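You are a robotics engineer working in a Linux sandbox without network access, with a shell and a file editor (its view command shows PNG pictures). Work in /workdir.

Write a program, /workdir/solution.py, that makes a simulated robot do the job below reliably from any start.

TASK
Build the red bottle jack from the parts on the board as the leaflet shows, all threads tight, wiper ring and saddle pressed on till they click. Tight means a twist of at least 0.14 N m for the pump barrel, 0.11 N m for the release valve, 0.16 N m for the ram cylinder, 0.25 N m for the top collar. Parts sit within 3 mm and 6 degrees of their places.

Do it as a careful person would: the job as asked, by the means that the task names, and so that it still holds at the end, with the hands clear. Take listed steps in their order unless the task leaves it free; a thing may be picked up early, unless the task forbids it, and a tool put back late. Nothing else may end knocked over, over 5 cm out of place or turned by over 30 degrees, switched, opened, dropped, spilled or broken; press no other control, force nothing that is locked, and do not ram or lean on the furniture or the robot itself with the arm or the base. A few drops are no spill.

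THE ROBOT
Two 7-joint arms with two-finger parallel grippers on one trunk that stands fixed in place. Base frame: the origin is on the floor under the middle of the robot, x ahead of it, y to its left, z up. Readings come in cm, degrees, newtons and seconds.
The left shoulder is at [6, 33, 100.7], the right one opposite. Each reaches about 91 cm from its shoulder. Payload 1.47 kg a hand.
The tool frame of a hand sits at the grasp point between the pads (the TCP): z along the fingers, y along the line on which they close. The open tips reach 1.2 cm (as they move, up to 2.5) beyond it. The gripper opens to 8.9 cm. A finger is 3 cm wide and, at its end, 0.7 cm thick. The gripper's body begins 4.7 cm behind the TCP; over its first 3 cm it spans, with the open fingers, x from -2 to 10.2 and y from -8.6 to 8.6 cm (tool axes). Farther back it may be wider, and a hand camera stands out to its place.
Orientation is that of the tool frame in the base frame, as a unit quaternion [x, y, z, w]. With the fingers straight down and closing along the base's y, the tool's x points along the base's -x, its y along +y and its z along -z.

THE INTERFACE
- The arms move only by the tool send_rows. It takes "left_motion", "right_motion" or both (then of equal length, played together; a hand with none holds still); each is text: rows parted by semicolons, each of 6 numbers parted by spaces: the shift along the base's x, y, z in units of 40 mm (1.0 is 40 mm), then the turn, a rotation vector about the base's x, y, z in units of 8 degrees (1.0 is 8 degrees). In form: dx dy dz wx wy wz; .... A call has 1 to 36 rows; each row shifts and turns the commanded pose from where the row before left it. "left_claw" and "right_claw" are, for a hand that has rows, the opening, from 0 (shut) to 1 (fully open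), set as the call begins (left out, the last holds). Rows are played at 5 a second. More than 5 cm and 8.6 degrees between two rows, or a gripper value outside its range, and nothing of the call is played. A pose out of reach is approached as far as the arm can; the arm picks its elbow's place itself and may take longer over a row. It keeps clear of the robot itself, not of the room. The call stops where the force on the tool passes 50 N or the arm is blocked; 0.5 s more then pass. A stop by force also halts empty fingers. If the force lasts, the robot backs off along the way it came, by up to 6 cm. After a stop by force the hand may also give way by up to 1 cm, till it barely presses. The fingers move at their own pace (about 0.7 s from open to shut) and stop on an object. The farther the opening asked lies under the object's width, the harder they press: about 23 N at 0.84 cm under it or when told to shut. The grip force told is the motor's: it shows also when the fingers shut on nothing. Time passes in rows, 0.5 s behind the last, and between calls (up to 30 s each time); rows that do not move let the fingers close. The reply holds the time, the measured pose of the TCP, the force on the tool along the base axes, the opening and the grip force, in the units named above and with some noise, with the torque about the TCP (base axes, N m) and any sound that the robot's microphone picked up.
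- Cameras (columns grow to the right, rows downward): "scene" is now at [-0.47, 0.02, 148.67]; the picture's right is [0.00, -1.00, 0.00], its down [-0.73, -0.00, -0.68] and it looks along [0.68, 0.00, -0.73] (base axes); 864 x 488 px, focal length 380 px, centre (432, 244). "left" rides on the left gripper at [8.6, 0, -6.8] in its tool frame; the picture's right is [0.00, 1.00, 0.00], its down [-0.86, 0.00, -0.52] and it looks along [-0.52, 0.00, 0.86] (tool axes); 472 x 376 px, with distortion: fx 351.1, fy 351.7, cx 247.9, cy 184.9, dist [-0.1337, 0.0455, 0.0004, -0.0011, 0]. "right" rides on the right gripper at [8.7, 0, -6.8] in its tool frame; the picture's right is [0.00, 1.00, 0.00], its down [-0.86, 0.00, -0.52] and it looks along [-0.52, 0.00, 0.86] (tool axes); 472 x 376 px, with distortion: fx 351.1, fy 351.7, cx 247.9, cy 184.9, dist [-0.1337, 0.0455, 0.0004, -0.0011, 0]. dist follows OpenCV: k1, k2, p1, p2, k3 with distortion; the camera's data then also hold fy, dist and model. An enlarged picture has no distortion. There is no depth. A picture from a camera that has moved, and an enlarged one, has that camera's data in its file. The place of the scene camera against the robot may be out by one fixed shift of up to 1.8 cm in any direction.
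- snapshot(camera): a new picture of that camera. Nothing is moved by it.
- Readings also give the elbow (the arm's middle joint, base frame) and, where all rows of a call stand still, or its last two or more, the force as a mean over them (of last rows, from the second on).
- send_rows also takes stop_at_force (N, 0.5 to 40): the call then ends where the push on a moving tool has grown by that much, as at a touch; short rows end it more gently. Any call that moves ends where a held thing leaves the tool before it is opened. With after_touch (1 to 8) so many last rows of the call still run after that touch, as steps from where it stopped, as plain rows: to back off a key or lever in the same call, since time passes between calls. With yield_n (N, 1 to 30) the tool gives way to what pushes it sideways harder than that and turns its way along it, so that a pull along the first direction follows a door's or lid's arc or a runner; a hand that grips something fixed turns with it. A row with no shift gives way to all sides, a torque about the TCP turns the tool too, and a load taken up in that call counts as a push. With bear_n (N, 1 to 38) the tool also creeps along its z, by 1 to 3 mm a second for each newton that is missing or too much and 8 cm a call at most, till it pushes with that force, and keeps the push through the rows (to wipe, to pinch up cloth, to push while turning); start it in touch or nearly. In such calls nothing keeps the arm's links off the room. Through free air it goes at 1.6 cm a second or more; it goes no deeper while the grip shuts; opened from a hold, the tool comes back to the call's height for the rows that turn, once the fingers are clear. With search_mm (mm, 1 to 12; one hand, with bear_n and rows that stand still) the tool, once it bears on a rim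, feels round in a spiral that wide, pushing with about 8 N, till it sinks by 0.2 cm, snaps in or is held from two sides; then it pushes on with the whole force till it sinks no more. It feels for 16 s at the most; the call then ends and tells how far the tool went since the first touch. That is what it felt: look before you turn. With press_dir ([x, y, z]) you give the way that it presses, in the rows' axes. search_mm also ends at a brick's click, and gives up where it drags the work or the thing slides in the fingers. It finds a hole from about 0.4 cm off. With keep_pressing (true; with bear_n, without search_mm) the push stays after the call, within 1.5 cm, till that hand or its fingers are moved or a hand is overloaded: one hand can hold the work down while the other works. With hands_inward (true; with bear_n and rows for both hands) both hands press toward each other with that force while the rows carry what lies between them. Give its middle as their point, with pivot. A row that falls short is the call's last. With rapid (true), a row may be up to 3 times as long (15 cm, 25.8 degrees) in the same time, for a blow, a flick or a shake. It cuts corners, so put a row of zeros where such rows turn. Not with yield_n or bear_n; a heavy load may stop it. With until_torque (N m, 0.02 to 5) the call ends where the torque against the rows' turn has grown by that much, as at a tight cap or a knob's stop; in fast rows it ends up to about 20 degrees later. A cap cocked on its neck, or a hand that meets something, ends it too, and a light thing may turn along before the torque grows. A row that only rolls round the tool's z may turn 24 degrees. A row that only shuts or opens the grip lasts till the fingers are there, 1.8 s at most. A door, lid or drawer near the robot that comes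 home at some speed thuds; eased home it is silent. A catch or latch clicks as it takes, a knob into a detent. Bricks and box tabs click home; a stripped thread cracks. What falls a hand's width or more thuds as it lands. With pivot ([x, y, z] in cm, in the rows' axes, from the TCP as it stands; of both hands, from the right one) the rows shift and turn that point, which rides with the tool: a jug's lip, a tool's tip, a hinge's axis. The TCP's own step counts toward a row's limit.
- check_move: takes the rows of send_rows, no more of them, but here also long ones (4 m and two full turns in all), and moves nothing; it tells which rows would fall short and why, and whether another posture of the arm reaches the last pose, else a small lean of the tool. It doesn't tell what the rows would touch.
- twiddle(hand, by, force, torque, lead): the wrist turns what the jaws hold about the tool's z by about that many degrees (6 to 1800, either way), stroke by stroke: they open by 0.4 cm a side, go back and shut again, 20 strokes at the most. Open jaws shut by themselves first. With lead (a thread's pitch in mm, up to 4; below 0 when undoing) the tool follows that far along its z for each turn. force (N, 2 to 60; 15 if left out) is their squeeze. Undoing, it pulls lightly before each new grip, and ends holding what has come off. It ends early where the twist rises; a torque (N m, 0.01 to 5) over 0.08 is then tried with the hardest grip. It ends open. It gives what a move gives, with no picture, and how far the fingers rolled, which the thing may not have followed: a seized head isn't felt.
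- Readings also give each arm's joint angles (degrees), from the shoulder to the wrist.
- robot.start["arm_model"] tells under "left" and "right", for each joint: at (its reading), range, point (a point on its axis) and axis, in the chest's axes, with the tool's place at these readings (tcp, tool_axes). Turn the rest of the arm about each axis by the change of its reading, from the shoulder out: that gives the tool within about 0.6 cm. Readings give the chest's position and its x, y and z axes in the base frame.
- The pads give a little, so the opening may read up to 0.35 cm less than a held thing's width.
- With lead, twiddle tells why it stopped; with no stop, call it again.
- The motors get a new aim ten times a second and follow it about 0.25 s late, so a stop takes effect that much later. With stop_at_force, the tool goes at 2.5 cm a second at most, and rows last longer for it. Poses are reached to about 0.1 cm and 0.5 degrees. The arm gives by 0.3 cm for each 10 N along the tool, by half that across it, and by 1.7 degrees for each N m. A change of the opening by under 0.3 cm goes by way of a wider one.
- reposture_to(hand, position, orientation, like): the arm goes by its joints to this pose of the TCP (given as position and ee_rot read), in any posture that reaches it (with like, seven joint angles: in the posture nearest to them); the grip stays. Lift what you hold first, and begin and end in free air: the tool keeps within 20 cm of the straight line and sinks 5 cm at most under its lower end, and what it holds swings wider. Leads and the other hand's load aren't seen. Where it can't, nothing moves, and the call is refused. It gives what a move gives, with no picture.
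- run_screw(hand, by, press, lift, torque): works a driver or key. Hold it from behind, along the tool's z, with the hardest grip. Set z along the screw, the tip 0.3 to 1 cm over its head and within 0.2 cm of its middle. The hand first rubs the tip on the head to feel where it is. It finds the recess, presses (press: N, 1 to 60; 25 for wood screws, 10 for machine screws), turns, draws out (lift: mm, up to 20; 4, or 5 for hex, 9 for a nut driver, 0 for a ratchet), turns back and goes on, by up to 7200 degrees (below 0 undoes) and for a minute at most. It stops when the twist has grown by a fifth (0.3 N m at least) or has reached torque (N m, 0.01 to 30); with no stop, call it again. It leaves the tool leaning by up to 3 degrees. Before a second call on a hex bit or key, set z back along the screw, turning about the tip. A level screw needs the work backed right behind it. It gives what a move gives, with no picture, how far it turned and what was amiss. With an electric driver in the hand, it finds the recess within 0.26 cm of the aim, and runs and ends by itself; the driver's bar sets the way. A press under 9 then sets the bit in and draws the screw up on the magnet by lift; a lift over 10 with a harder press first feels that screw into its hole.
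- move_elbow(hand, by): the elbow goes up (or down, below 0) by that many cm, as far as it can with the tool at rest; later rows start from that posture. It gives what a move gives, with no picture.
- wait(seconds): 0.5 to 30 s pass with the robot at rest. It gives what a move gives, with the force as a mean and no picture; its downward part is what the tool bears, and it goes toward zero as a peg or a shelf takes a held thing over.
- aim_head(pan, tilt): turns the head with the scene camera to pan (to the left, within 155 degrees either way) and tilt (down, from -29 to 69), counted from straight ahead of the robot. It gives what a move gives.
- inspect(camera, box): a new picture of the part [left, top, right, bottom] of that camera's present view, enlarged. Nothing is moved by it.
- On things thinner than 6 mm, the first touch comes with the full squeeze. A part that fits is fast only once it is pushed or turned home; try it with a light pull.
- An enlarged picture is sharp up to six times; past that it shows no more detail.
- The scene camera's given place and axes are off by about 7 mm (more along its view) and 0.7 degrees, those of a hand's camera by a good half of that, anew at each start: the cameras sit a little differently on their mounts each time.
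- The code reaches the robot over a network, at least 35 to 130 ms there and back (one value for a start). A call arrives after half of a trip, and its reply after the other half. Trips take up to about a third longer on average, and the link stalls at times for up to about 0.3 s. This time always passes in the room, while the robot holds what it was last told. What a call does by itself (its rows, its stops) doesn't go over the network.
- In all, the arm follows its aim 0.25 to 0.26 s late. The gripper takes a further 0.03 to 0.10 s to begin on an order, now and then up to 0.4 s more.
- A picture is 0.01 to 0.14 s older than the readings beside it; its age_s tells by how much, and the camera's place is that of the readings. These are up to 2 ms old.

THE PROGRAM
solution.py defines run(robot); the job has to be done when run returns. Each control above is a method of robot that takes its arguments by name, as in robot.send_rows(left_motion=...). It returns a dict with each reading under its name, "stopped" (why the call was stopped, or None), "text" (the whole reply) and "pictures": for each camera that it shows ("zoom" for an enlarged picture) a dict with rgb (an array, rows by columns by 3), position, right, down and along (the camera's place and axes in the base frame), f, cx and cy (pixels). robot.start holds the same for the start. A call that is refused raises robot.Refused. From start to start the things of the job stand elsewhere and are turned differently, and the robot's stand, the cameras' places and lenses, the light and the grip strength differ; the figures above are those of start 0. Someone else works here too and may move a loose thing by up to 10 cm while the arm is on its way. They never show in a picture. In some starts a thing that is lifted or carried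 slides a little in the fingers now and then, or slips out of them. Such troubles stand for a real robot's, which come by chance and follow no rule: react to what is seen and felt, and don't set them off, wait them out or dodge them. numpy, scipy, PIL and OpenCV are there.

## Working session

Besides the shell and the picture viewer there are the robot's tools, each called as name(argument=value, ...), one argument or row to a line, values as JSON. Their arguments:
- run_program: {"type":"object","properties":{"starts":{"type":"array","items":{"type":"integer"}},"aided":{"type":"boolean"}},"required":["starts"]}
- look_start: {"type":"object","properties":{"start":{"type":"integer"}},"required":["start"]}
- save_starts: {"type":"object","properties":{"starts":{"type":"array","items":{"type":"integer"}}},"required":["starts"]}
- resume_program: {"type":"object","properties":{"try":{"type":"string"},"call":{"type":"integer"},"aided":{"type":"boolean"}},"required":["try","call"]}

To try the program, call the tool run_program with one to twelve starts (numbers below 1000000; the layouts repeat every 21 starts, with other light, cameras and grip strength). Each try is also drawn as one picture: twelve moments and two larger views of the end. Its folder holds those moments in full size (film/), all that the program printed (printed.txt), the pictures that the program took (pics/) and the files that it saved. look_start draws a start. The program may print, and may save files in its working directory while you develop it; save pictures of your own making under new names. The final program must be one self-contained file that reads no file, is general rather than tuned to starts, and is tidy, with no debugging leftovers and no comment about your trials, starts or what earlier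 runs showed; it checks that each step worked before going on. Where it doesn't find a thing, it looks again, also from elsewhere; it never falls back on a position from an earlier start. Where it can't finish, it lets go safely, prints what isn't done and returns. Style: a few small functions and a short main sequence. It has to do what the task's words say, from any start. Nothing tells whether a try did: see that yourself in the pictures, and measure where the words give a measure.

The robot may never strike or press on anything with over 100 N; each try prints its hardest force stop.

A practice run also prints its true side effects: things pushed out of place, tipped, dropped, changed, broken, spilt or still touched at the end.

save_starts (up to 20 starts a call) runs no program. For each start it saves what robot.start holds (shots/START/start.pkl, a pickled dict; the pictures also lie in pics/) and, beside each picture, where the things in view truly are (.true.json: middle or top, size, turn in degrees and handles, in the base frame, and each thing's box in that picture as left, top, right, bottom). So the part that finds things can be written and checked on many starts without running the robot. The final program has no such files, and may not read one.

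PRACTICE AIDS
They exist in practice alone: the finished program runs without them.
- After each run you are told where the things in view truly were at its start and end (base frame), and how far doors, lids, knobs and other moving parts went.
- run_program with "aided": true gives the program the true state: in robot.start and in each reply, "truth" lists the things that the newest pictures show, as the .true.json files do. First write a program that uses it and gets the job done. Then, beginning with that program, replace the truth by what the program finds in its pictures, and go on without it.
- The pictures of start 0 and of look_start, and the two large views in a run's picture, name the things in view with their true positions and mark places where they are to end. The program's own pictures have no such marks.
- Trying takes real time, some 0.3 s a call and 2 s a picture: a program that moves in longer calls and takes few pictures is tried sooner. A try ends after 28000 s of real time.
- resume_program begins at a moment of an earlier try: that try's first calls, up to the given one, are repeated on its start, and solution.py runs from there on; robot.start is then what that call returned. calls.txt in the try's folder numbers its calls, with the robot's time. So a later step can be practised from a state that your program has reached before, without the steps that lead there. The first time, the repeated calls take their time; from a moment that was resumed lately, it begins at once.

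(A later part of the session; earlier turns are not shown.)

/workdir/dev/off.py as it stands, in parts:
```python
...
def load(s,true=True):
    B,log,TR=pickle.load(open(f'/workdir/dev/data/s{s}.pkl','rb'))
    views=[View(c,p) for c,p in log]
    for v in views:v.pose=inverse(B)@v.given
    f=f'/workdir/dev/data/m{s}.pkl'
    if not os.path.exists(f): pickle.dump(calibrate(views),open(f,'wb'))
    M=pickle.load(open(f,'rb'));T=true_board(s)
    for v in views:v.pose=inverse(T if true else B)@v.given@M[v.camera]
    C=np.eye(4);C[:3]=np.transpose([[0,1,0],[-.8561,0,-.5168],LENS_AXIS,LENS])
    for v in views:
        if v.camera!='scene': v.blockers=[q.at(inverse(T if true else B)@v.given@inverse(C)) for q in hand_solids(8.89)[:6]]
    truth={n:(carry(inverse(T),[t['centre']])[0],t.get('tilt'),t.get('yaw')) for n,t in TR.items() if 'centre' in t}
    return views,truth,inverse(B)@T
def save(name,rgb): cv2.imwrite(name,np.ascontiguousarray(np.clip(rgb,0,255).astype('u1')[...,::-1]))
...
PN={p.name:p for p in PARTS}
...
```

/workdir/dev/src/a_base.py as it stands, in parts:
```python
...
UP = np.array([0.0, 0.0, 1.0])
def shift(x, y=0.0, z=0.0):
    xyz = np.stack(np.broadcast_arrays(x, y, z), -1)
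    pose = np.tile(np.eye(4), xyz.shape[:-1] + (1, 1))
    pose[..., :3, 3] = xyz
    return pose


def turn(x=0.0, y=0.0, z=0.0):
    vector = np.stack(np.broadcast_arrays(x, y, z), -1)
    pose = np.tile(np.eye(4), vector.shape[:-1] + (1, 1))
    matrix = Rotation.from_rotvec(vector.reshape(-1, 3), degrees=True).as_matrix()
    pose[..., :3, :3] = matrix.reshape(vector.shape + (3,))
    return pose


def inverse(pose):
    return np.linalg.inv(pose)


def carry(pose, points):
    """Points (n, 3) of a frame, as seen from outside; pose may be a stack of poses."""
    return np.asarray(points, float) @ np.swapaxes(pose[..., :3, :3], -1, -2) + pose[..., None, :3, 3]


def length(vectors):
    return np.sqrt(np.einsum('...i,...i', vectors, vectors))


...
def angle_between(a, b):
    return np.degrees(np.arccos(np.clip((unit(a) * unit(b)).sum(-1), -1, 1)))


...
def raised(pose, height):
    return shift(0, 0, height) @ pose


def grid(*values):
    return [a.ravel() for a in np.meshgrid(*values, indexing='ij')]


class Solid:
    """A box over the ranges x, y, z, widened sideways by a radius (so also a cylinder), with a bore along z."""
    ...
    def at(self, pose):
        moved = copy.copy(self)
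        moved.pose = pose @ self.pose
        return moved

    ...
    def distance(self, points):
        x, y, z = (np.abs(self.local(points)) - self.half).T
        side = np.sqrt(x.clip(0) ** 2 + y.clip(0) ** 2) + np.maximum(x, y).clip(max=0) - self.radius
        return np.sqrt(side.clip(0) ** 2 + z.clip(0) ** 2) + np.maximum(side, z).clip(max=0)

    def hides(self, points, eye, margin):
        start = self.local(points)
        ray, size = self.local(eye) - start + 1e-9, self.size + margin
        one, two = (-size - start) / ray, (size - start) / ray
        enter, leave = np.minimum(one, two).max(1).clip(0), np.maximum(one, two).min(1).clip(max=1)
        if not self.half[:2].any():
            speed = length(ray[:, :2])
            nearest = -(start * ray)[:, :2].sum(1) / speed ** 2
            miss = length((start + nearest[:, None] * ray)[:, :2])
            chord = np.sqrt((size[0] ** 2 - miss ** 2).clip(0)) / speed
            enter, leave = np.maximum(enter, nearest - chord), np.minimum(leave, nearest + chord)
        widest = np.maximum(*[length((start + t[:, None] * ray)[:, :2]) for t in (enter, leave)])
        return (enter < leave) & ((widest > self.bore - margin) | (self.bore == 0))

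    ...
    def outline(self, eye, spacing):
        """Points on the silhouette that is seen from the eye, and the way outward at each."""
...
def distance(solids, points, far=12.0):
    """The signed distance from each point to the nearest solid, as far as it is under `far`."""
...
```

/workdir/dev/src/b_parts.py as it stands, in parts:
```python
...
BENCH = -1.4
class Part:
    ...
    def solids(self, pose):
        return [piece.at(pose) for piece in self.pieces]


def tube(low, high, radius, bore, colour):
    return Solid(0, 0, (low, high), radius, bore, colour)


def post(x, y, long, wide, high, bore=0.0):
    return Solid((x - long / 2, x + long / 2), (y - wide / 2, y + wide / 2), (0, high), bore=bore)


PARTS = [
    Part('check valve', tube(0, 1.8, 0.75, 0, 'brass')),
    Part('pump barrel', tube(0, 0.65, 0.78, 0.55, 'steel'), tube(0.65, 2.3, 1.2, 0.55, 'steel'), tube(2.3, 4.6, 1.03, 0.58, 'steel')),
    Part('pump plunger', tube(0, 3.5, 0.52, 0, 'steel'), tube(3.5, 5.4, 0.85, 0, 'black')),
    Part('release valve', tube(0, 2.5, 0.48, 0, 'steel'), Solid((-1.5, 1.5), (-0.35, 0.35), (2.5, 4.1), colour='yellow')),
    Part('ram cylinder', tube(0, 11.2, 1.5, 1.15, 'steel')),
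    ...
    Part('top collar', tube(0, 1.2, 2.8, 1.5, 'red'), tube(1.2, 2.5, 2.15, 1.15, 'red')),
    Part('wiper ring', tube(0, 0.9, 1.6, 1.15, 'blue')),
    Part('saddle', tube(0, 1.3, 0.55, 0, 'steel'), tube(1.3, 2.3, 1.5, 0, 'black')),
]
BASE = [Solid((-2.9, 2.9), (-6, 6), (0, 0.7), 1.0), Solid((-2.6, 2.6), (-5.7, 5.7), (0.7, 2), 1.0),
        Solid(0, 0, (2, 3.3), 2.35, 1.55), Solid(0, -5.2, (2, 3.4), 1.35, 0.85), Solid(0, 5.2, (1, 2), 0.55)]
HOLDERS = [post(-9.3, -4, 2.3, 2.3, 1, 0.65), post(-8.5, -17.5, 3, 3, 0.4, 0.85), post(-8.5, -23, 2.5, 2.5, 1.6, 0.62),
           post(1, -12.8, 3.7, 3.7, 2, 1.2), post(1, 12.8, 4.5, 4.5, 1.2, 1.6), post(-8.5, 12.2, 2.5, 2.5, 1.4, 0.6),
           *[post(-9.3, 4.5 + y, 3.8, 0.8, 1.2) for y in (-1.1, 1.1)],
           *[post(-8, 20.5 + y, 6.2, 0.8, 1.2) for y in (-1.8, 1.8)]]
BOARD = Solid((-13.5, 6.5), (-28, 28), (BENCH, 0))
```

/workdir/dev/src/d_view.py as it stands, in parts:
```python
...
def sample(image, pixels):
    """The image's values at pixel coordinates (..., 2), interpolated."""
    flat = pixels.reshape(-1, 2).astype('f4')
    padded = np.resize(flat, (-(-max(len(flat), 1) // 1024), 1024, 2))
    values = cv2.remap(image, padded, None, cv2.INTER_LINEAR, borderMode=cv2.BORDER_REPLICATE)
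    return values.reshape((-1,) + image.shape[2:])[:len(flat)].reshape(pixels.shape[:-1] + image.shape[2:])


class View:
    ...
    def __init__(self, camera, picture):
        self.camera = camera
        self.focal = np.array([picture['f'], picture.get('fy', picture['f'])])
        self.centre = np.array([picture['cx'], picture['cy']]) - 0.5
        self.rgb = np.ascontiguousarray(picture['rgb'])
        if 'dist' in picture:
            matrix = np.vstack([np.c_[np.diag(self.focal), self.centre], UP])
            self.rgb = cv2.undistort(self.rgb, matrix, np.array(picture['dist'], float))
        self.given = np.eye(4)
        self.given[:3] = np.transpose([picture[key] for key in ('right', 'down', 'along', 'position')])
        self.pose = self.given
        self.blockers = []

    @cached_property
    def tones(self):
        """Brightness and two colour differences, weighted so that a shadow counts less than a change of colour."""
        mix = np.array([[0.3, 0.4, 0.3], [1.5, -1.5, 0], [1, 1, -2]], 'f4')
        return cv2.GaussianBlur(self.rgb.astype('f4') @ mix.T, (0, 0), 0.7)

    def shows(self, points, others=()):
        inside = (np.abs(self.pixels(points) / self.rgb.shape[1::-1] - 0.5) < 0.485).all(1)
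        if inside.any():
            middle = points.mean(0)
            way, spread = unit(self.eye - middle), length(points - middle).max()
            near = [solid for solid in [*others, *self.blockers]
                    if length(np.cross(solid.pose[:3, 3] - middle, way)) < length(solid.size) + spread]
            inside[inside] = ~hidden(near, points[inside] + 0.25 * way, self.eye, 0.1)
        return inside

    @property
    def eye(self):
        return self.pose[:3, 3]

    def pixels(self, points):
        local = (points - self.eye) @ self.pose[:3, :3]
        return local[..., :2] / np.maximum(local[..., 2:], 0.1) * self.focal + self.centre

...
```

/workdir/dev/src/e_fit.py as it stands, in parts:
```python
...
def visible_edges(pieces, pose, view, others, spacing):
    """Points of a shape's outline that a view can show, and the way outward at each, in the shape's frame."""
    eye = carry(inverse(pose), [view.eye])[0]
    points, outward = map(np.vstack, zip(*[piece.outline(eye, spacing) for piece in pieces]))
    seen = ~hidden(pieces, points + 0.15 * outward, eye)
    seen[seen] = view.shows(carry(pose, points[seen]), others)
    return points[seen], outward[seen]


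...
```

View /tmp/m.png

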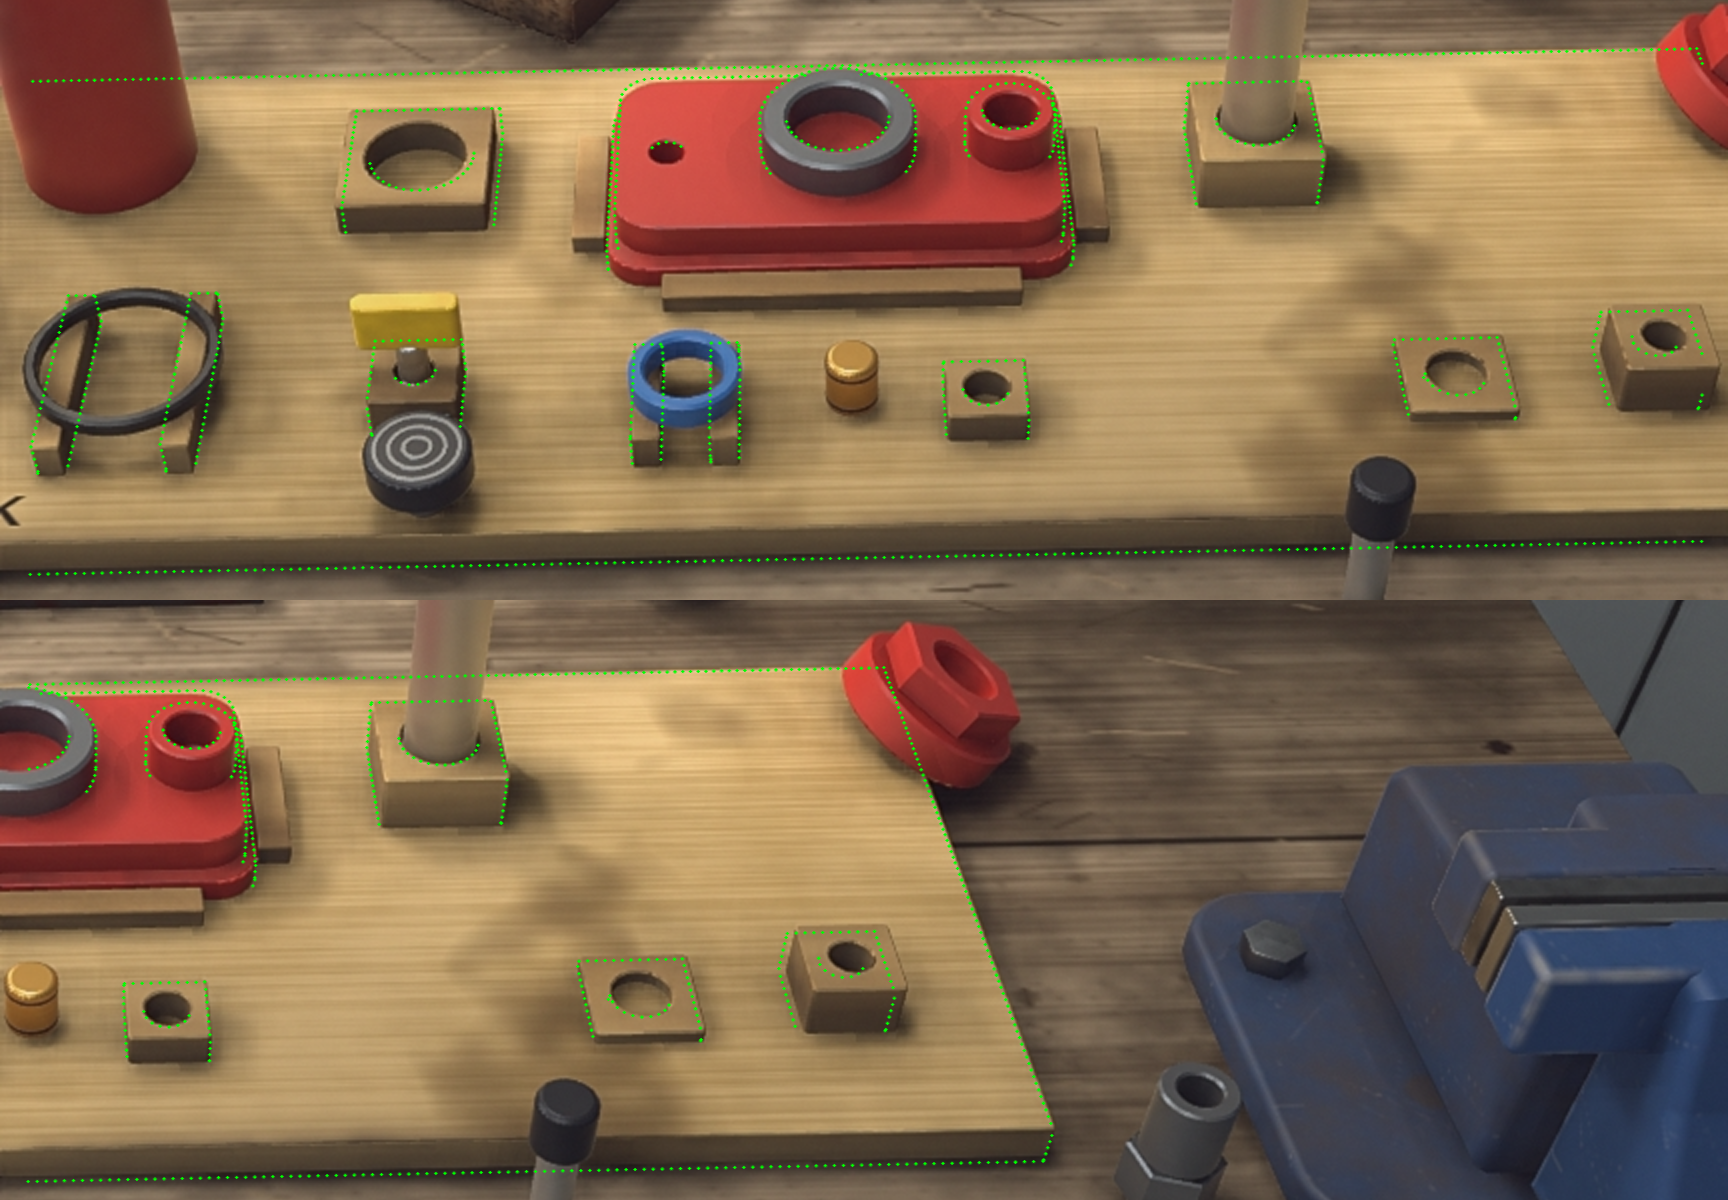

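```bash
cd /workdir/dev && python - <<'E'
s=open('src/a_base.py').read()
s=s.replace("self.size + margin\n","self.size + margin - 0.3 * self.bevel\n")
open('src/a_base.py','w').write(s)
s=open('src/e_fit.py').read()
s=s.replace("points + 0.15 * outward, eye","points, eye")
open('src/e_fit.py','w').write(s)
s=open('src/b_parts.py').read()
s=s.replace("def tube(low, high, radius, bore, colour):\n    return Solid(0, 0, (low, high), radius, bore, colour)","def tube(low, high, radius, bore, colour, bevel=0.12):\n    return Solid(0, 0, (low, high), radius, bore, colour, bevel)")
s=s.replace("tube(0, 1.8, 0.75, 0, 'brass')","tube(0, 1.8, 0.73, 0, 'brass', 0.2)").replace("0.85, 0, 'black')","0.83, 0, 'black', 0.25)").replace("0.48, 0, 'steel'","0.45, 0, 'steel'").replace("(-0.35, 0.35)","(-0.3, 0.3)").replace("1.15, 'blue')","1.15, 'blue', 0.2)")
s=s.replace("tube(0, 0.65, 0.78","tube(0, 0.6, 0.78").replace("tube(0.65, 2.3, 1.2,","tube(0.6, 2.2, 1.2,").replace("tube(2.3, 4.6,","tube(2.2, 4.6,")
s=s.replace("Solid((-2.6, 2.6), (-5.7, 5.7), (0.7, 2), 1.0)","Solid((-2.1, 2.1), (-5.45, 5.45), (0.7, 2), 1.2)").replace("Solid((-2.9, 2.9), (-6, 6), (0, 0.7), 1.0)","Solid((-2.7, 2.7), (-5.8, 5.8), (0, 0.7), 1.2)").replace("(2, 3.4), 1.35, 0.85","(2, 3.4), 1.3, 0.83").replace("Solid(0, 5.2, (1, 2), 0.55)","Solid(0, 5.2, (1.99, 2), 0.55, bevel=0)")
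s=s.replace("post(-8.5, -23, 2.5, 2.5, 1.6","post(-8.5, -23.2, 2.5, 2.5, 1.8").replace("post(1, 12.8,","post(1, 13,")
s=s.replace("for y in (-1.8, 1.8)]]","for y in (-1.8, 1.8)],\n           *[post(x, 0, 1, 10.4, 0.6) for x in (-4.5, 4.5)], *[post(0, y, 5, 1, 0.6) for y in (-7.6, 7.6)]]")
s=s.replace("BOARD = Solid((-13.5, 6.5), (-28, 28), (BENCH, 0))","""BOARD = Solid((-13.5, 6.5), (-28, 28), (BENCH + 0.2, 0))
VICE = [Solid((-16, -4.5), (-51, -34), (BENCH, 0.2), 1), Solid((-15, -3), (-47.2, -37.8), (0, 6)),
        Solid((-18, -10), (-48.8, -36.2), (7, 11.5)), Solid((-25, -14), (-46, -39), (0, 9))]
LEAFLET = [Solid((-9.6, 9.6), (-21, 21), (0, 0.3)), Solid((0, 0.4), (-21, 21), (0, 28)).at(shift(-9.6) @ turn(y=20))]""")
open('src/b_parts.py','w').write(s)
E
cat > ov2.py <<'E'
from off import *
views,truth,_=load(6);G,R,B=pickle.load(open(f'data/g6.pkl','rb'))
L=shift(64.1-67,56.4,BENCH)@turn(z=-1)
def ov(v,pieces,k=1):
    im=cv2.resize(v.rgb,None,fx=k,fy=k,interpolation=cv2.INTER_CUBIC)
    P,_=visible_edges(pieces,B,v,[],.5)
    for u in (v.pixels(carry(B,P))+.5)*k-.5: cv2.circle(im,tuple(int(x) for x in u*8),7,(0,255,0),-1,cv2.LINE_AA,3)
    return im
A=VICE+[p.at(L) for p in LEAFLET]
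W=np.zeros((488+376*2,1888,3))
W[:488,:1728]=np.hstack([ov(views[0],A,2)[220:708,50:914],ov(views[3],A+HOLDERS)])
for k,i in enumerate((4,5,6,7,12,13,14,15)):W[488+k//4*376:][:376,k%4*472:][:,:472]=ov(views[i],A)
save('/tmp/m.png',W)
E
python ov2.py
```

```text
(no output)
```

View /tmp/m.png

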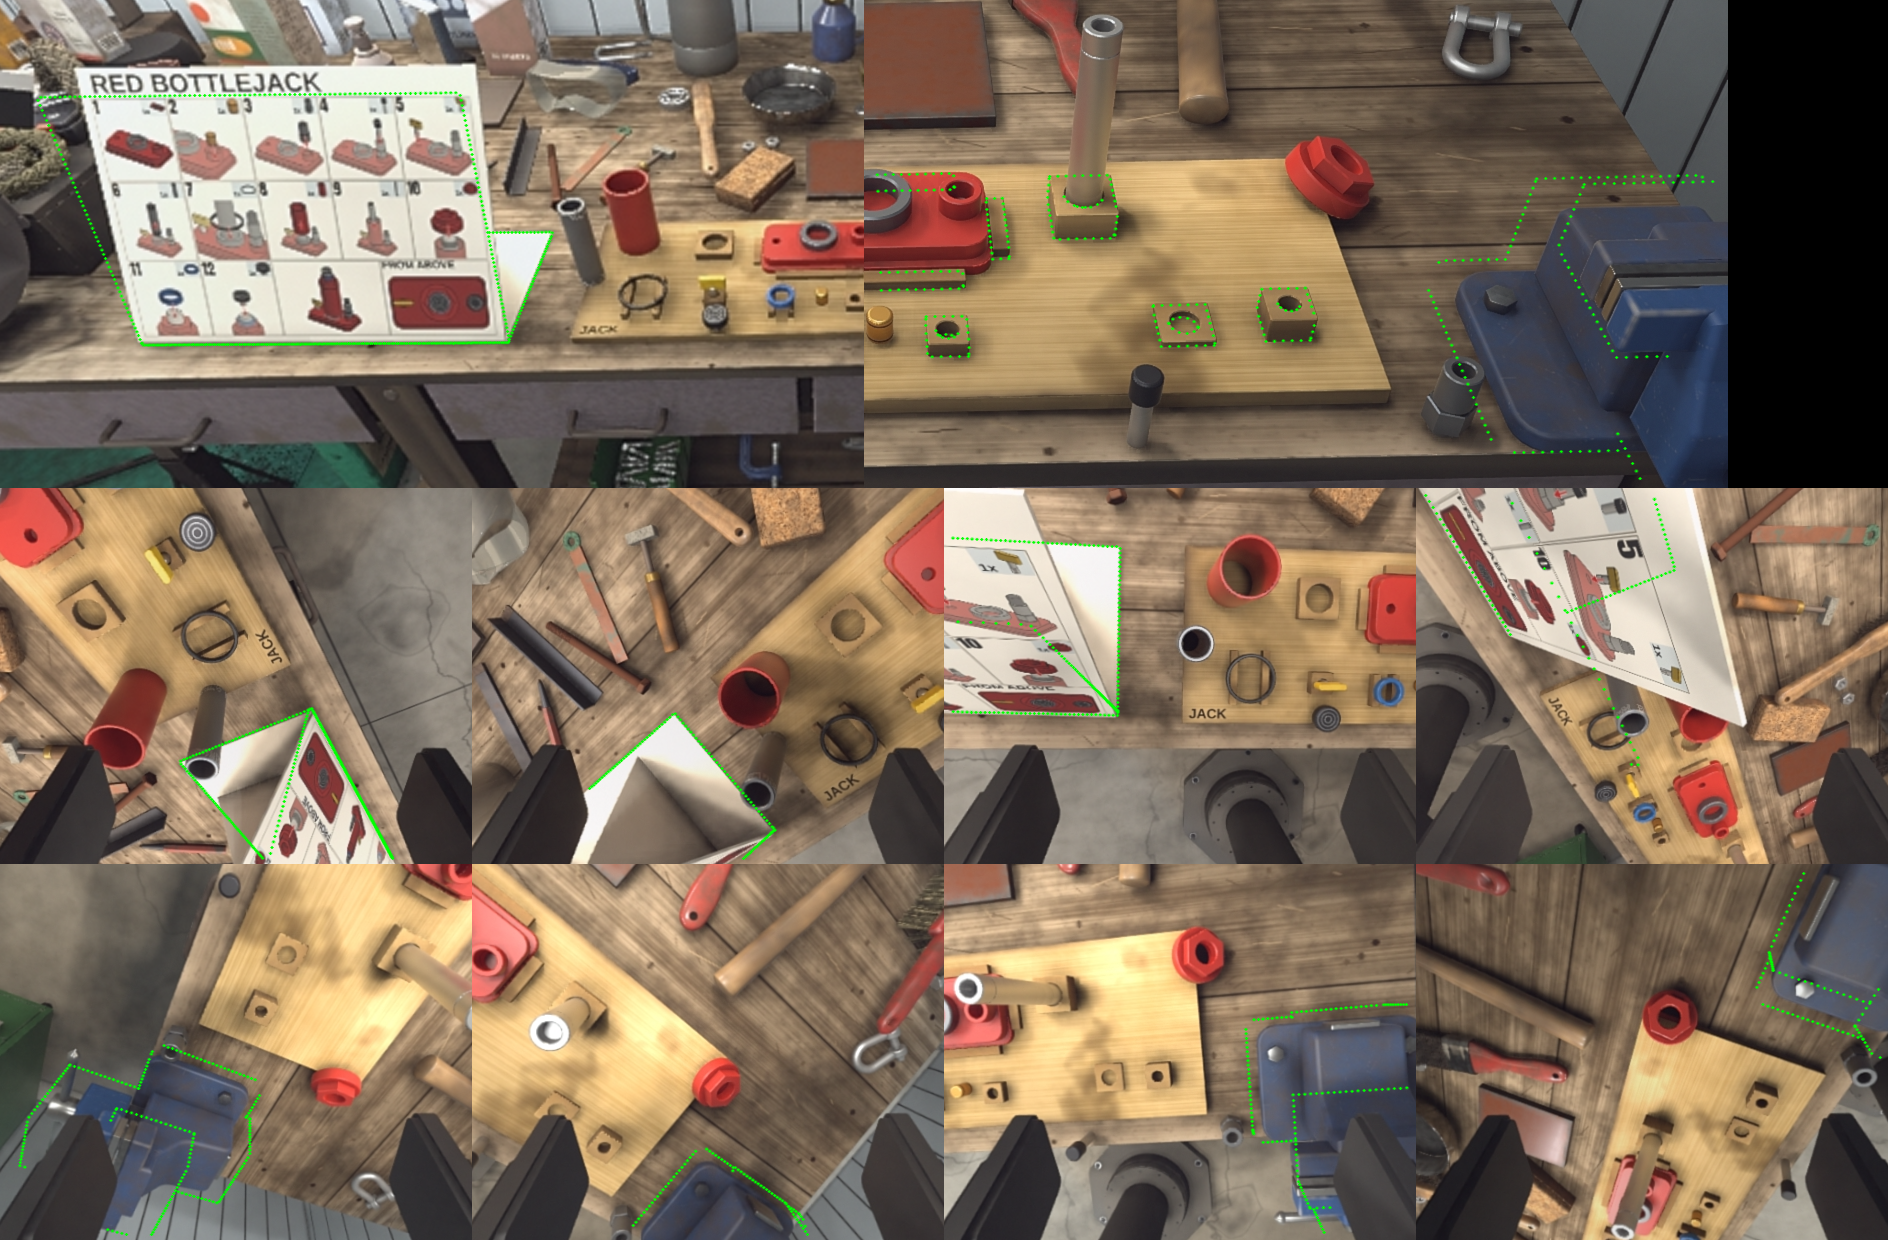

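```bash
cd /workdir/dev && python - <<'E'
s=open('src/b_parts.py').read()
i=s.index("VICE =")
s=s[:i]+'''VICE = [Solid((-15.3, -6), (-49.5, -35.5), (BENCH, 0), 1.5), Solid((-15, -4.3), (-47.2, -37.8), (0, 5.6)),
        Solid((-18, -10.5), (-48.6, -36.4), (7, 11.3)), Solid((-23, -14), (-46, -39), (0, 9)),
        Solid((-24.3, -23.1), (-51, -34), (2.6, 3.8))]
LEAFLET = [Solid((-9.6, 9.6), (-21, 21), (BENCH, BENCH + 0.3)),
           Solid((0, 0.4), (-21, 21), (0, 30)).at(shift(-9.6, 0, BENCH) @ turn(y=28))]


'''
open('src/b_parts.py','w').write(s)
E
cat > col.py <<'E'
from off import *
S={}
for s in range(21):
    views,truth,_=load(s);views=views[1:];G,R,B=pickle.load(open(f'data/g{s}.pkl','rb'))
    sol={n:PN[n].solids(G[n]) for n in G};allS=sum(sol.values(),[])+BASE+HOLDERS
    P=np.transpose(grid(np.arange(-12,6,1.),np.arange(-27,28,1.),[0.]));W={};Wv=[]
    for v in views:
        c=np.log(sample(v.rgb,v.pixels(P[v.shows(P,allS)])).astype('f4')+12);W.setdefault(v.camera,[]).append(c);Wv.append(np.median(c,0))
    W={k:np.median(np.vstack(c),0) for k,c in W.items()}
    if s<5:print(s,[np.exp(w).round().astype(int).tolist() for w in W.values()],(np.diff(Wv)[3:11].T*-100).round().astype(int).tolist())
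    def add(n,v,P):
        if len(P):
            c=np.log(sample(v.rgb,v.pixels(P)).astype('f4')+12)-W[v.camera];S.setdefault(n,[]).append(np.c_[c[:,0]-c[:,1],c[:,1]-c[:,2],c[:,:2].mean(1),0*c[:,0]+s])
    for v in views:
        add('board',v,P[v.shows(P,allS)][::7])
        Q=np.transpose(grid([-17,-15.5,8,9.5],np.arange(-30,30,1.3),[BENCH]));add('bench',v,Q[v.shows(Q,allS+[BOARD])][::3])
        for n in G:
            o=[q for q in allS if q not in sol[n]]
            for q in sol[n]:
                p,N=q.outline(v.eye,.4);p=p-N*np.random.uniform(.18,.22 if n in('tank seal','wiper ring') else .5,(len(p),1));add(n[-6:]+' '+q.colour,v,p[v.shows(p,o+[k for k in sol[n] if k is not q])])
pickle.dump(S,open('/tmp/S.pkl','wb'))
for n,c in S.items():
    c=np.vstack(c);print(f'{n:15}',*[np.percentile(c[:,k],[5,25,50,75,95]) for k in range(3)])
E
python col.py
```

```text
0 [[228, 193, 139], [207, 169, 122], [236, 193, 136]] [[19, 20, 20, 19, 20, 20, 20, 20], [32, 30, 33, 32, 33, 33, 33, 32]]
1 [[201, 173, 131], [190, 166, 127], [232, 197, 145]] [[14, 13, 14, 13, 14, 13, 14, 14], [28, 27, 27, 25, 26, 26, 27, 27]]
2 [[187, 158, 116], [212, 181, 137], [227, 201, 152]] [[16, 17, 16, 15, 16, 16, 16, 15], [27, 25, 27, 27, 28, 28, 28, 27]]
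3 [[202, 178, 128], [218, 188, 137], [240, 211, 155]] [[16, 16, 15, 14, 14, 14, 14, 14], [32, 31, 33, 31, 32, 31, 32, 32]]
4 [[198, 174, 130], [167, 154, 122], [219, 193, 145]] [[8, 9, 8, 7, 8, 8, 8, 8], [24, 23, 24, 22, 23, 23, 24, 23]]
board           [-0.02 -0.01 -0.    0.01  0.02] [-0.05 -0.02 -0.01  0.01  0.02] [-0.41 -0.1   0.    0.07  0.15]
bench           [-0.08 -0.05 -0.04 -0.02 -0.01] [-0.23 -0.2  -0.17 -0.16 -0.15] [-0.75 -0.49 -0.34 -0.22 -0.08]
 valve steel    [-0.02  0.    0.02  0.04  0.07] [-0.15 -0.1  -0.06  0.02  0.19] [-0.9  -0.68 -0.56 -0.37 -0.18]
 valve yellow   [-0.16 -0.09 -0.    0.06  0.1 ] [0.07 0.28 0.43 0.56 0.74] [-0.41 -0.15  0.16  0.25  0.32]
linder steel    [-0.15 -0.12 -0.06 -0.03  0.02] [-0.36 -0.3  -0.25 -0.18 -0.1 ] [-1.09 -0.82 -0.67 -0.49 -0.09]
k seal black    [-0.12 -0.09 -0.06 -0.03  0.01] [-0.33 -0.28 -0.24 -0.21 -0.13] [-1.28 -1.02 -0.79 -0.63 -0.43]
l tank red      [0.01 0.4  0.54 0.67 0.87] [-0.34 -0.26 -0.22 -0.17 -0.06] [-1.06 -0.79 -0.58 -0.34  0.04]
r ring blue     [-0.55 -0.48 -0.4  -0.34 -0.27] [-0.71 -0.67 -0.62 -0.57 -0.48] [-1.13 -0.69 -0.46 -0.28 -0.08]
 valve brass    [-0.11  0.07  0.12  0.15  0.21] [-0.08  0.1   0.18  0.24  0.29] [-0.86 -0.6  -0.33 -0.    0.23]
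barrel steel    [-0.16 -0.14 -0.11 -0.06 -0.02] [-0.37 -0.33 -0.3  -0.23 -0.13] [-1.12 -0.85 -0.67 -0.46 -0.06]
lunger steel    [-0.14 -0.08 -0.04 -0.02  0.  ] [-0.31 -0.25 -0.2  -0.1  -0.04] [-0.9  -0.64 -0.48 -0.34  0.1 ]
lunger black    [-0.14 -0.12 -0.09 -0.03  0.01] [-0.42 -0.37 -0.34 -0.29 -0.16] [-1.41 -1.21 -1.04 -0.83 -0.46]
ram steel       [-0.15 -0.06 -0.01  0.01  0.07] [-0.32 -0.24 -0.14 -0.08 -0.04] [-0.65 -0.43 -0.33 -0.22  0.13]
collar red      [0.3  0.56 0.7  0.79 0.87] [-0.36 -0.28 -0.26 -0.24 -0.15] [-1.15 -0.75 -0.52 -0.35 -0.1 ]
saddle steel    [-0.16 -0.14 -0.12 -0.08  0.01] [-0.33 -0.31 -0.3  -0.27 -0.18] [-1.18 -0.77 -0.47 -0.05  0.28]
saddle black    [-0.16 -0.14 -0.12 -0.07 -0.02] [-0.41 -0.36 -0.34 -0.32 -0.26] [-1.44 -1.17 -0.88 -0.56 -0.18]
```

```bash
cd /workdir/dev && cat > src/f_find.py <<'E'
# ---------------------------------------------------------------- finding things

COLOURS = ('red', 'blue', 'yellow', 'steel', 'black')
FIELD = np.array([[-24.0, -44.0, BENCH], [26.0, 44.0, 15.0]])


def ramp(values, low, high):
    return np.clip((values - low) / (high - low), 0, 1)


def colour_layers(view):
    """How well each pixel fits each of the parts' colours, judged against the board's own colour."""
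    red, green, blue = np.moveaxis(np.log(cv2.GaussianBlur(view.rgb.astype('f4'), (0, 0), 1) + 12) - view.board_colour, -1, 0)
    reddish, yellowish, light = red - green, green - blue, (red + green) / 2
    is_blue = ramp(red - blue, -0.65, -0.85)
    grey = ramp(red - blue, -0.05, -0.42) * (1 - is_blue)
    return np.dstack([ramp(reddish, 0.22, 0.45), is_blue, ramp(red - blue, 0.06, 0.2) * (yellowish > 0), grey,
                      grey * ramp(light, 0, -0.9)]).astype('f4')


def sweep(views, pictures, heights, cell):
    """For each height, the sum of the views' pictures as they fall on that level of the field."""
    rows, columns, _ = (np.ptp(FIELD, axis=0) / cell).astype(int)
    pictures = [picture * view.unblocked[..., None] for view, picture in zip(views, pictures)]
    for z in heights:
        level = np.array([[0, cell, FIELD[0, 0]], [cell, 0, FIELD[0, 1]], [0, 0, z], [0, 0, 1]])
        yield sum(cv2.warpPerspective(picture, view.matrix @ inverse(view.pose)[:3] @ level, (columns, rows),
                                      flags=cv2.INTER_LINEAR | cv2.WARP_INVERSE_MAP) for view, picture in zip(views, pictures))


def colour_volume(views, cell):
    """For each colour and each point of the field, the share of the views that show that colour there."""
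    pictures = [np.dstack([view.colours, view.unblocked]) for view in views]
    levels = sweep(views, pictures, np.arange(*FIELD[:, 2], cell), cell)
    return np.stack([np.moveaxis(level[..., :-1] / (level[..., -1:] + 0.3), -1, 0) ** 2 for level in levels], axis=1)


def resting_turns(part):
    yield np.eye(4)
    yield turn(z=90)
    yield turn(y=180)
    for tilt, count in ((25, 8), (55, 12), (88, 16 + 4 * int(part.height / 2))):
        yield from turn(z=np.arange(count) * 360 / count) @ turn(y=tilt)


def likely_poses(part, volume, cell, count=30):
    """The poses at which the part's shape best matches a lump of its colours."""
    size = np.max([piece.size for piece in part.pieces], axis=0) * [1, 1, 0] + 0.7
    points = np.random.default_rng(0).uniform(-size, size + part.height * UP, (4000, 3))
    gaps = np.array([np.maximum(piece.distance(points), (piece.bore > 1) * piece.bore - length(points[:, :2])) for piece in part.pieces])
    inside, around = np.flatnonzero(gaps.min(0) < -0.08)[:60], np.flatnonzero(np.abs(gaps.min(0) - 0.45) < 0.2)[:90]
    colours = np.array([COLOURS.index(piece.colour) for piece in part.pieces])[gaps.argmin(0)]
    margin = int(8.5 / cell)
    padded = {colour: np.pad(volume[colour], ((0, 20), (margin, margin), (margin, margin)), 'edge') for colour in set(colours)}
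    rows, columns = volume.shape[2:]

    def mean(pose, chosen):
        cells = np.rint((carry(pose, points[chosen]) - BENCH * UP) / cell).astype(int) + [margin, margin, 0]
        above = [padded[colour][z, x:x + rows, y:y + columns] for colour, (x, y, z) in zip(colours[chosen], cells) if z > 0]
        return sum(above) / len(above)

    found = []
    for turned in resting_turns(part):
        turned = turned @ shift(0, 0, -part.height / 2)
        for floor in (BENCH, BENCH / 2, 0):
            pose = raised(turned, floor - carry(turned, points[gaps.min(0) < 0])[:, 2].min())
            match = mean(pose, inside) - 0.9 * mean(pose, around)
            peaks = np.argwhere((match == cv2.dilate(match, np.ones((7, 7)))) & (match > 0.4 * match.max()))
            found += [(match[x, y], shift(*(FIELD[0, :2] + (x * cell, y * cell))) @ pose) for x, y in
                      sorted(peaks, key=lambda at: -match[tuple(at)])[:12]]
    found.sort(key=lambda item: -item[0])
    return found


E
python - <<'E'
s=open('src/b_parts.py').read().replace("'brass'","'yellow'");open('src/b_parts.py','w').write(s)
s=open('src/d_view.py').read()
s=s.replace('''        if 'dist' in picture:
            matrix = np.vstack([np.c_[np.diag(self.focal), self.centre], UP])
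            self.rgb = cv2.undistort(self.rgb, matrix,''','''        self.matrix = np.vstack([np.c_[np.diag(self.focal), self.centre], UP])
        if 'dist' in picture:
            self.rgb = cv2.undistort(self.rgb, self.matrix,''')
s=s.replace('''    def shows(''','''    @cached_property
    def colours(self):
        return colour_layers(self)

    @cached_property
    def unblocked(self):
        mask = np.ones(self.rgb.shape[:2], 'f4')
        for solid in self.blockers:
            corners = carry(solid.pose, np.transpose(grid(*[(-1, 1)] * 3)) * (solid.size + 0.15))
            if ((corners - self.eye) @ self.pose[:3, 2]).min() > 1:
                cv2.fillConvexPoly(mask, cv2.convexHull(self.pixels(corners).astype('i4')), 0)
        return mask

    def shows(''')
open('src/d_view.py','w').write(s)
s=open('off.py').read()
s=s.replace("    truth={n:","""    P=carry(np.eye(4) if true else inverse(B)@T,np.transpose(grid(np.arange(-12,6,1.5),np.arange(-27,28,1.5),[0.])))
    for cam in M:
        c=np.median(np.vstack([np.log(sample(v.rgb,v.pixels(P[v.shows(P)])).astype('f4')+12) for v in views if v.camera==cam]),0)
        for v in views:
            if v.camera==cam:v.board_colour=c
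    truth={n:""")
open('off.py','w').write(s)
E
cat > rank.py <<'E'
from off import *
SYM=('check valve','ram cylinder','tank seal','oil tank','wiper ring')
def same(p,A,B,d=.6,a=25):
    e=angle_between(A[:3,2],B[:3,2]);m=[[0,0,p.height/2]]
    return length(carry(A,m)-carry(B,m))[0]<d and (e<a or p.name in SYM and e>180-a)
if __name__=='__main__':
  for s in map(int,sys.argv[1:]):
    views,truth,_=load(s);views=views[1:];G,R,B=pickle.load(open(f'data/g{s}.pkl','rb'));t0=time.time()
    V=colour_volume(views,.3);line=f'{s} {time.time()-t0:.0f}'
    for p in PARTS:
        F=likely_poses(p,V,.3);K=[]
        for m,P in F:
            if same(p,P,G[p.name]):break
            if not any(same(p,P,Q,1,35) for Q in K):K.append(P)
            if len(K)>98:break
        line+=f' {p.name[:1]+p.name[-4:]} {len(K):2}'
    print(line,round(time.time()-t0),flush=True)
E
export OMP_NUM_THREADS=1; (python rank.py $(seq 0 10) >/tmp/a.txt & python rank.py $(seq 11 20) > /tmp/b.txt; wait); cat /tmp/a.txt /tmp/b.txt
```

```text
0 3 calve  0 prrel  4 pnger  2 ralve  1 rnder 99 tseal 99 otank  1 rram 99 tllar  0 wring 99 sddle 11 10
1 2 calve  0 prrel 11 pnger  1 ralve  2 rnder  1 tseal 99 otank  4 rram 99 tllar  0 wring 99 sddle 17 9
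2 3 calve  2 prrel  1 pnger  3 ralve  1 rnder  3 tseal 99 otank  0 rram 99 tllar  0 wring 99 sddle 70 12
3 3 calve  1 prrel  5 pnger  0 ralve  8 rnder  0 tseal 99 otank  0 rram 99 tllar  0 wring 99 sddle 99 13
4 3 calve  0 prrel  6 pnger  1 ralve  1 rnder 22 tseal 99 otank  0 rram 99 tllar  0 wring 99 sddle 99 12
5 3 calve  3 prrel 99 pnger  5 ralve  1 rnder 99 tseal 99 otank  0 rram 99 tllar  0 wring 99 sddle 99 12
6 3 calve  0 prrel 39 pnger  1 ralve  1 rnder  0 tseal 99 otank  3 rram 99 tllar  0 wring 99 sddle 99 11
7 2 calve  1 prrel  9 pnger  0 ralve  2 rnder  8 tseal 99 otank  0 rram 99 tllar  0 wring 99 sddle 44 11
8 3 calve  0 prrel  0 pnger 40 ralve  1 rnder 48 tseal 99 otank  4 rram 99 tllar  0 wring 99 sddle 99 12
9 3 calve  3 prrel 12 pnger  1 ralve  0 rnder  0 tseal 99 otank  3 rram 99 tllar  0 wring 99 sddle 47 12
10 3 calve  0 prrel  0 pnger  0 ralve  0 rnder 66 tseal 99 otank  0 rram 99 tllar  0 wring 99 sddle  0 11
11 3 calve  1 prrel 26 pnger 68 ralve  5 rnder 55 tseal 99 otank  0 rram 99 tllar  0 wring 99 sddle 99 10
12 3 calve  0 prrel  0 pnger  0 ralve  0 rnder  8 tseal 99 otank  0 rram 99 tllar  0 wring 99 sddle  1 9
13 3 calve  0 prrel 13 pnger  3 ralve 99 rnder 99 tseal 99 otank  0 rram 99 tllar  0 wring 99 sddle  0 11
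14 2 calve  0 prrel 52 pnger  8 ralve  1 rnder 41 tseal 99 otank  0 rram 99 tllar  0 wring 99 sddle  4 10
15 3 calve  1 prrel  5 pnger  1 ralve  0 rnder 61 tseal 99 otank  0 rram 99 tllar  1 wring 99 sddle 70 12
16 3 calve  1 prrel  1 pnger 35 ralve  0 rnder 35 tseal 99 otank  0 rram 99 tllar  0 wring 99 sddle 99 12
17 2 calve  0 prrel 11 pnger 30 ralve  0 rnder  4 tseal 99 otank  0 rram 99 tllar  0 wring 99 sddle 33 10
18 3 calve  0 prrel  1 pnger  1 ralve  1 rnder 54 tseal 99 otank  1 rram 99 tllar  0 wring 99 sddle 10 11
19 2 calve  0 prrel  7 pnger  7 ralve  0 rnder 99 tseal 99 otank  1 rram 99 tllar  0 wring 99 sddle 99 12
20 3 calve  1 prrel  1 pnger  1 ralve 94 rnder 27 tseal 99 otank  0 rram 99 tllar  1 wring 99 sddle 99 13
```

```bash
cd /workdir/dev && python - <<'E'
from off import *
out=[]
for s in (5,13,19):
    views,truth,_=load(s);V=colour_volume(views[1:],.3)
    out.append(np.hstack([V[3,5],V[4,10],V[3,24]][k][::-1,::-1] for k in range(3)) if 0 else np.hstack([x[::-1,::-1] for x in (V[3,5],V[4,10],V[3,24])]))
save('/tmp/m.png',np.dstack([cv2.resize(np.vstack(out)*255,None,fx=2,fy=2)]*3))
E
```

```text
(no output)
```

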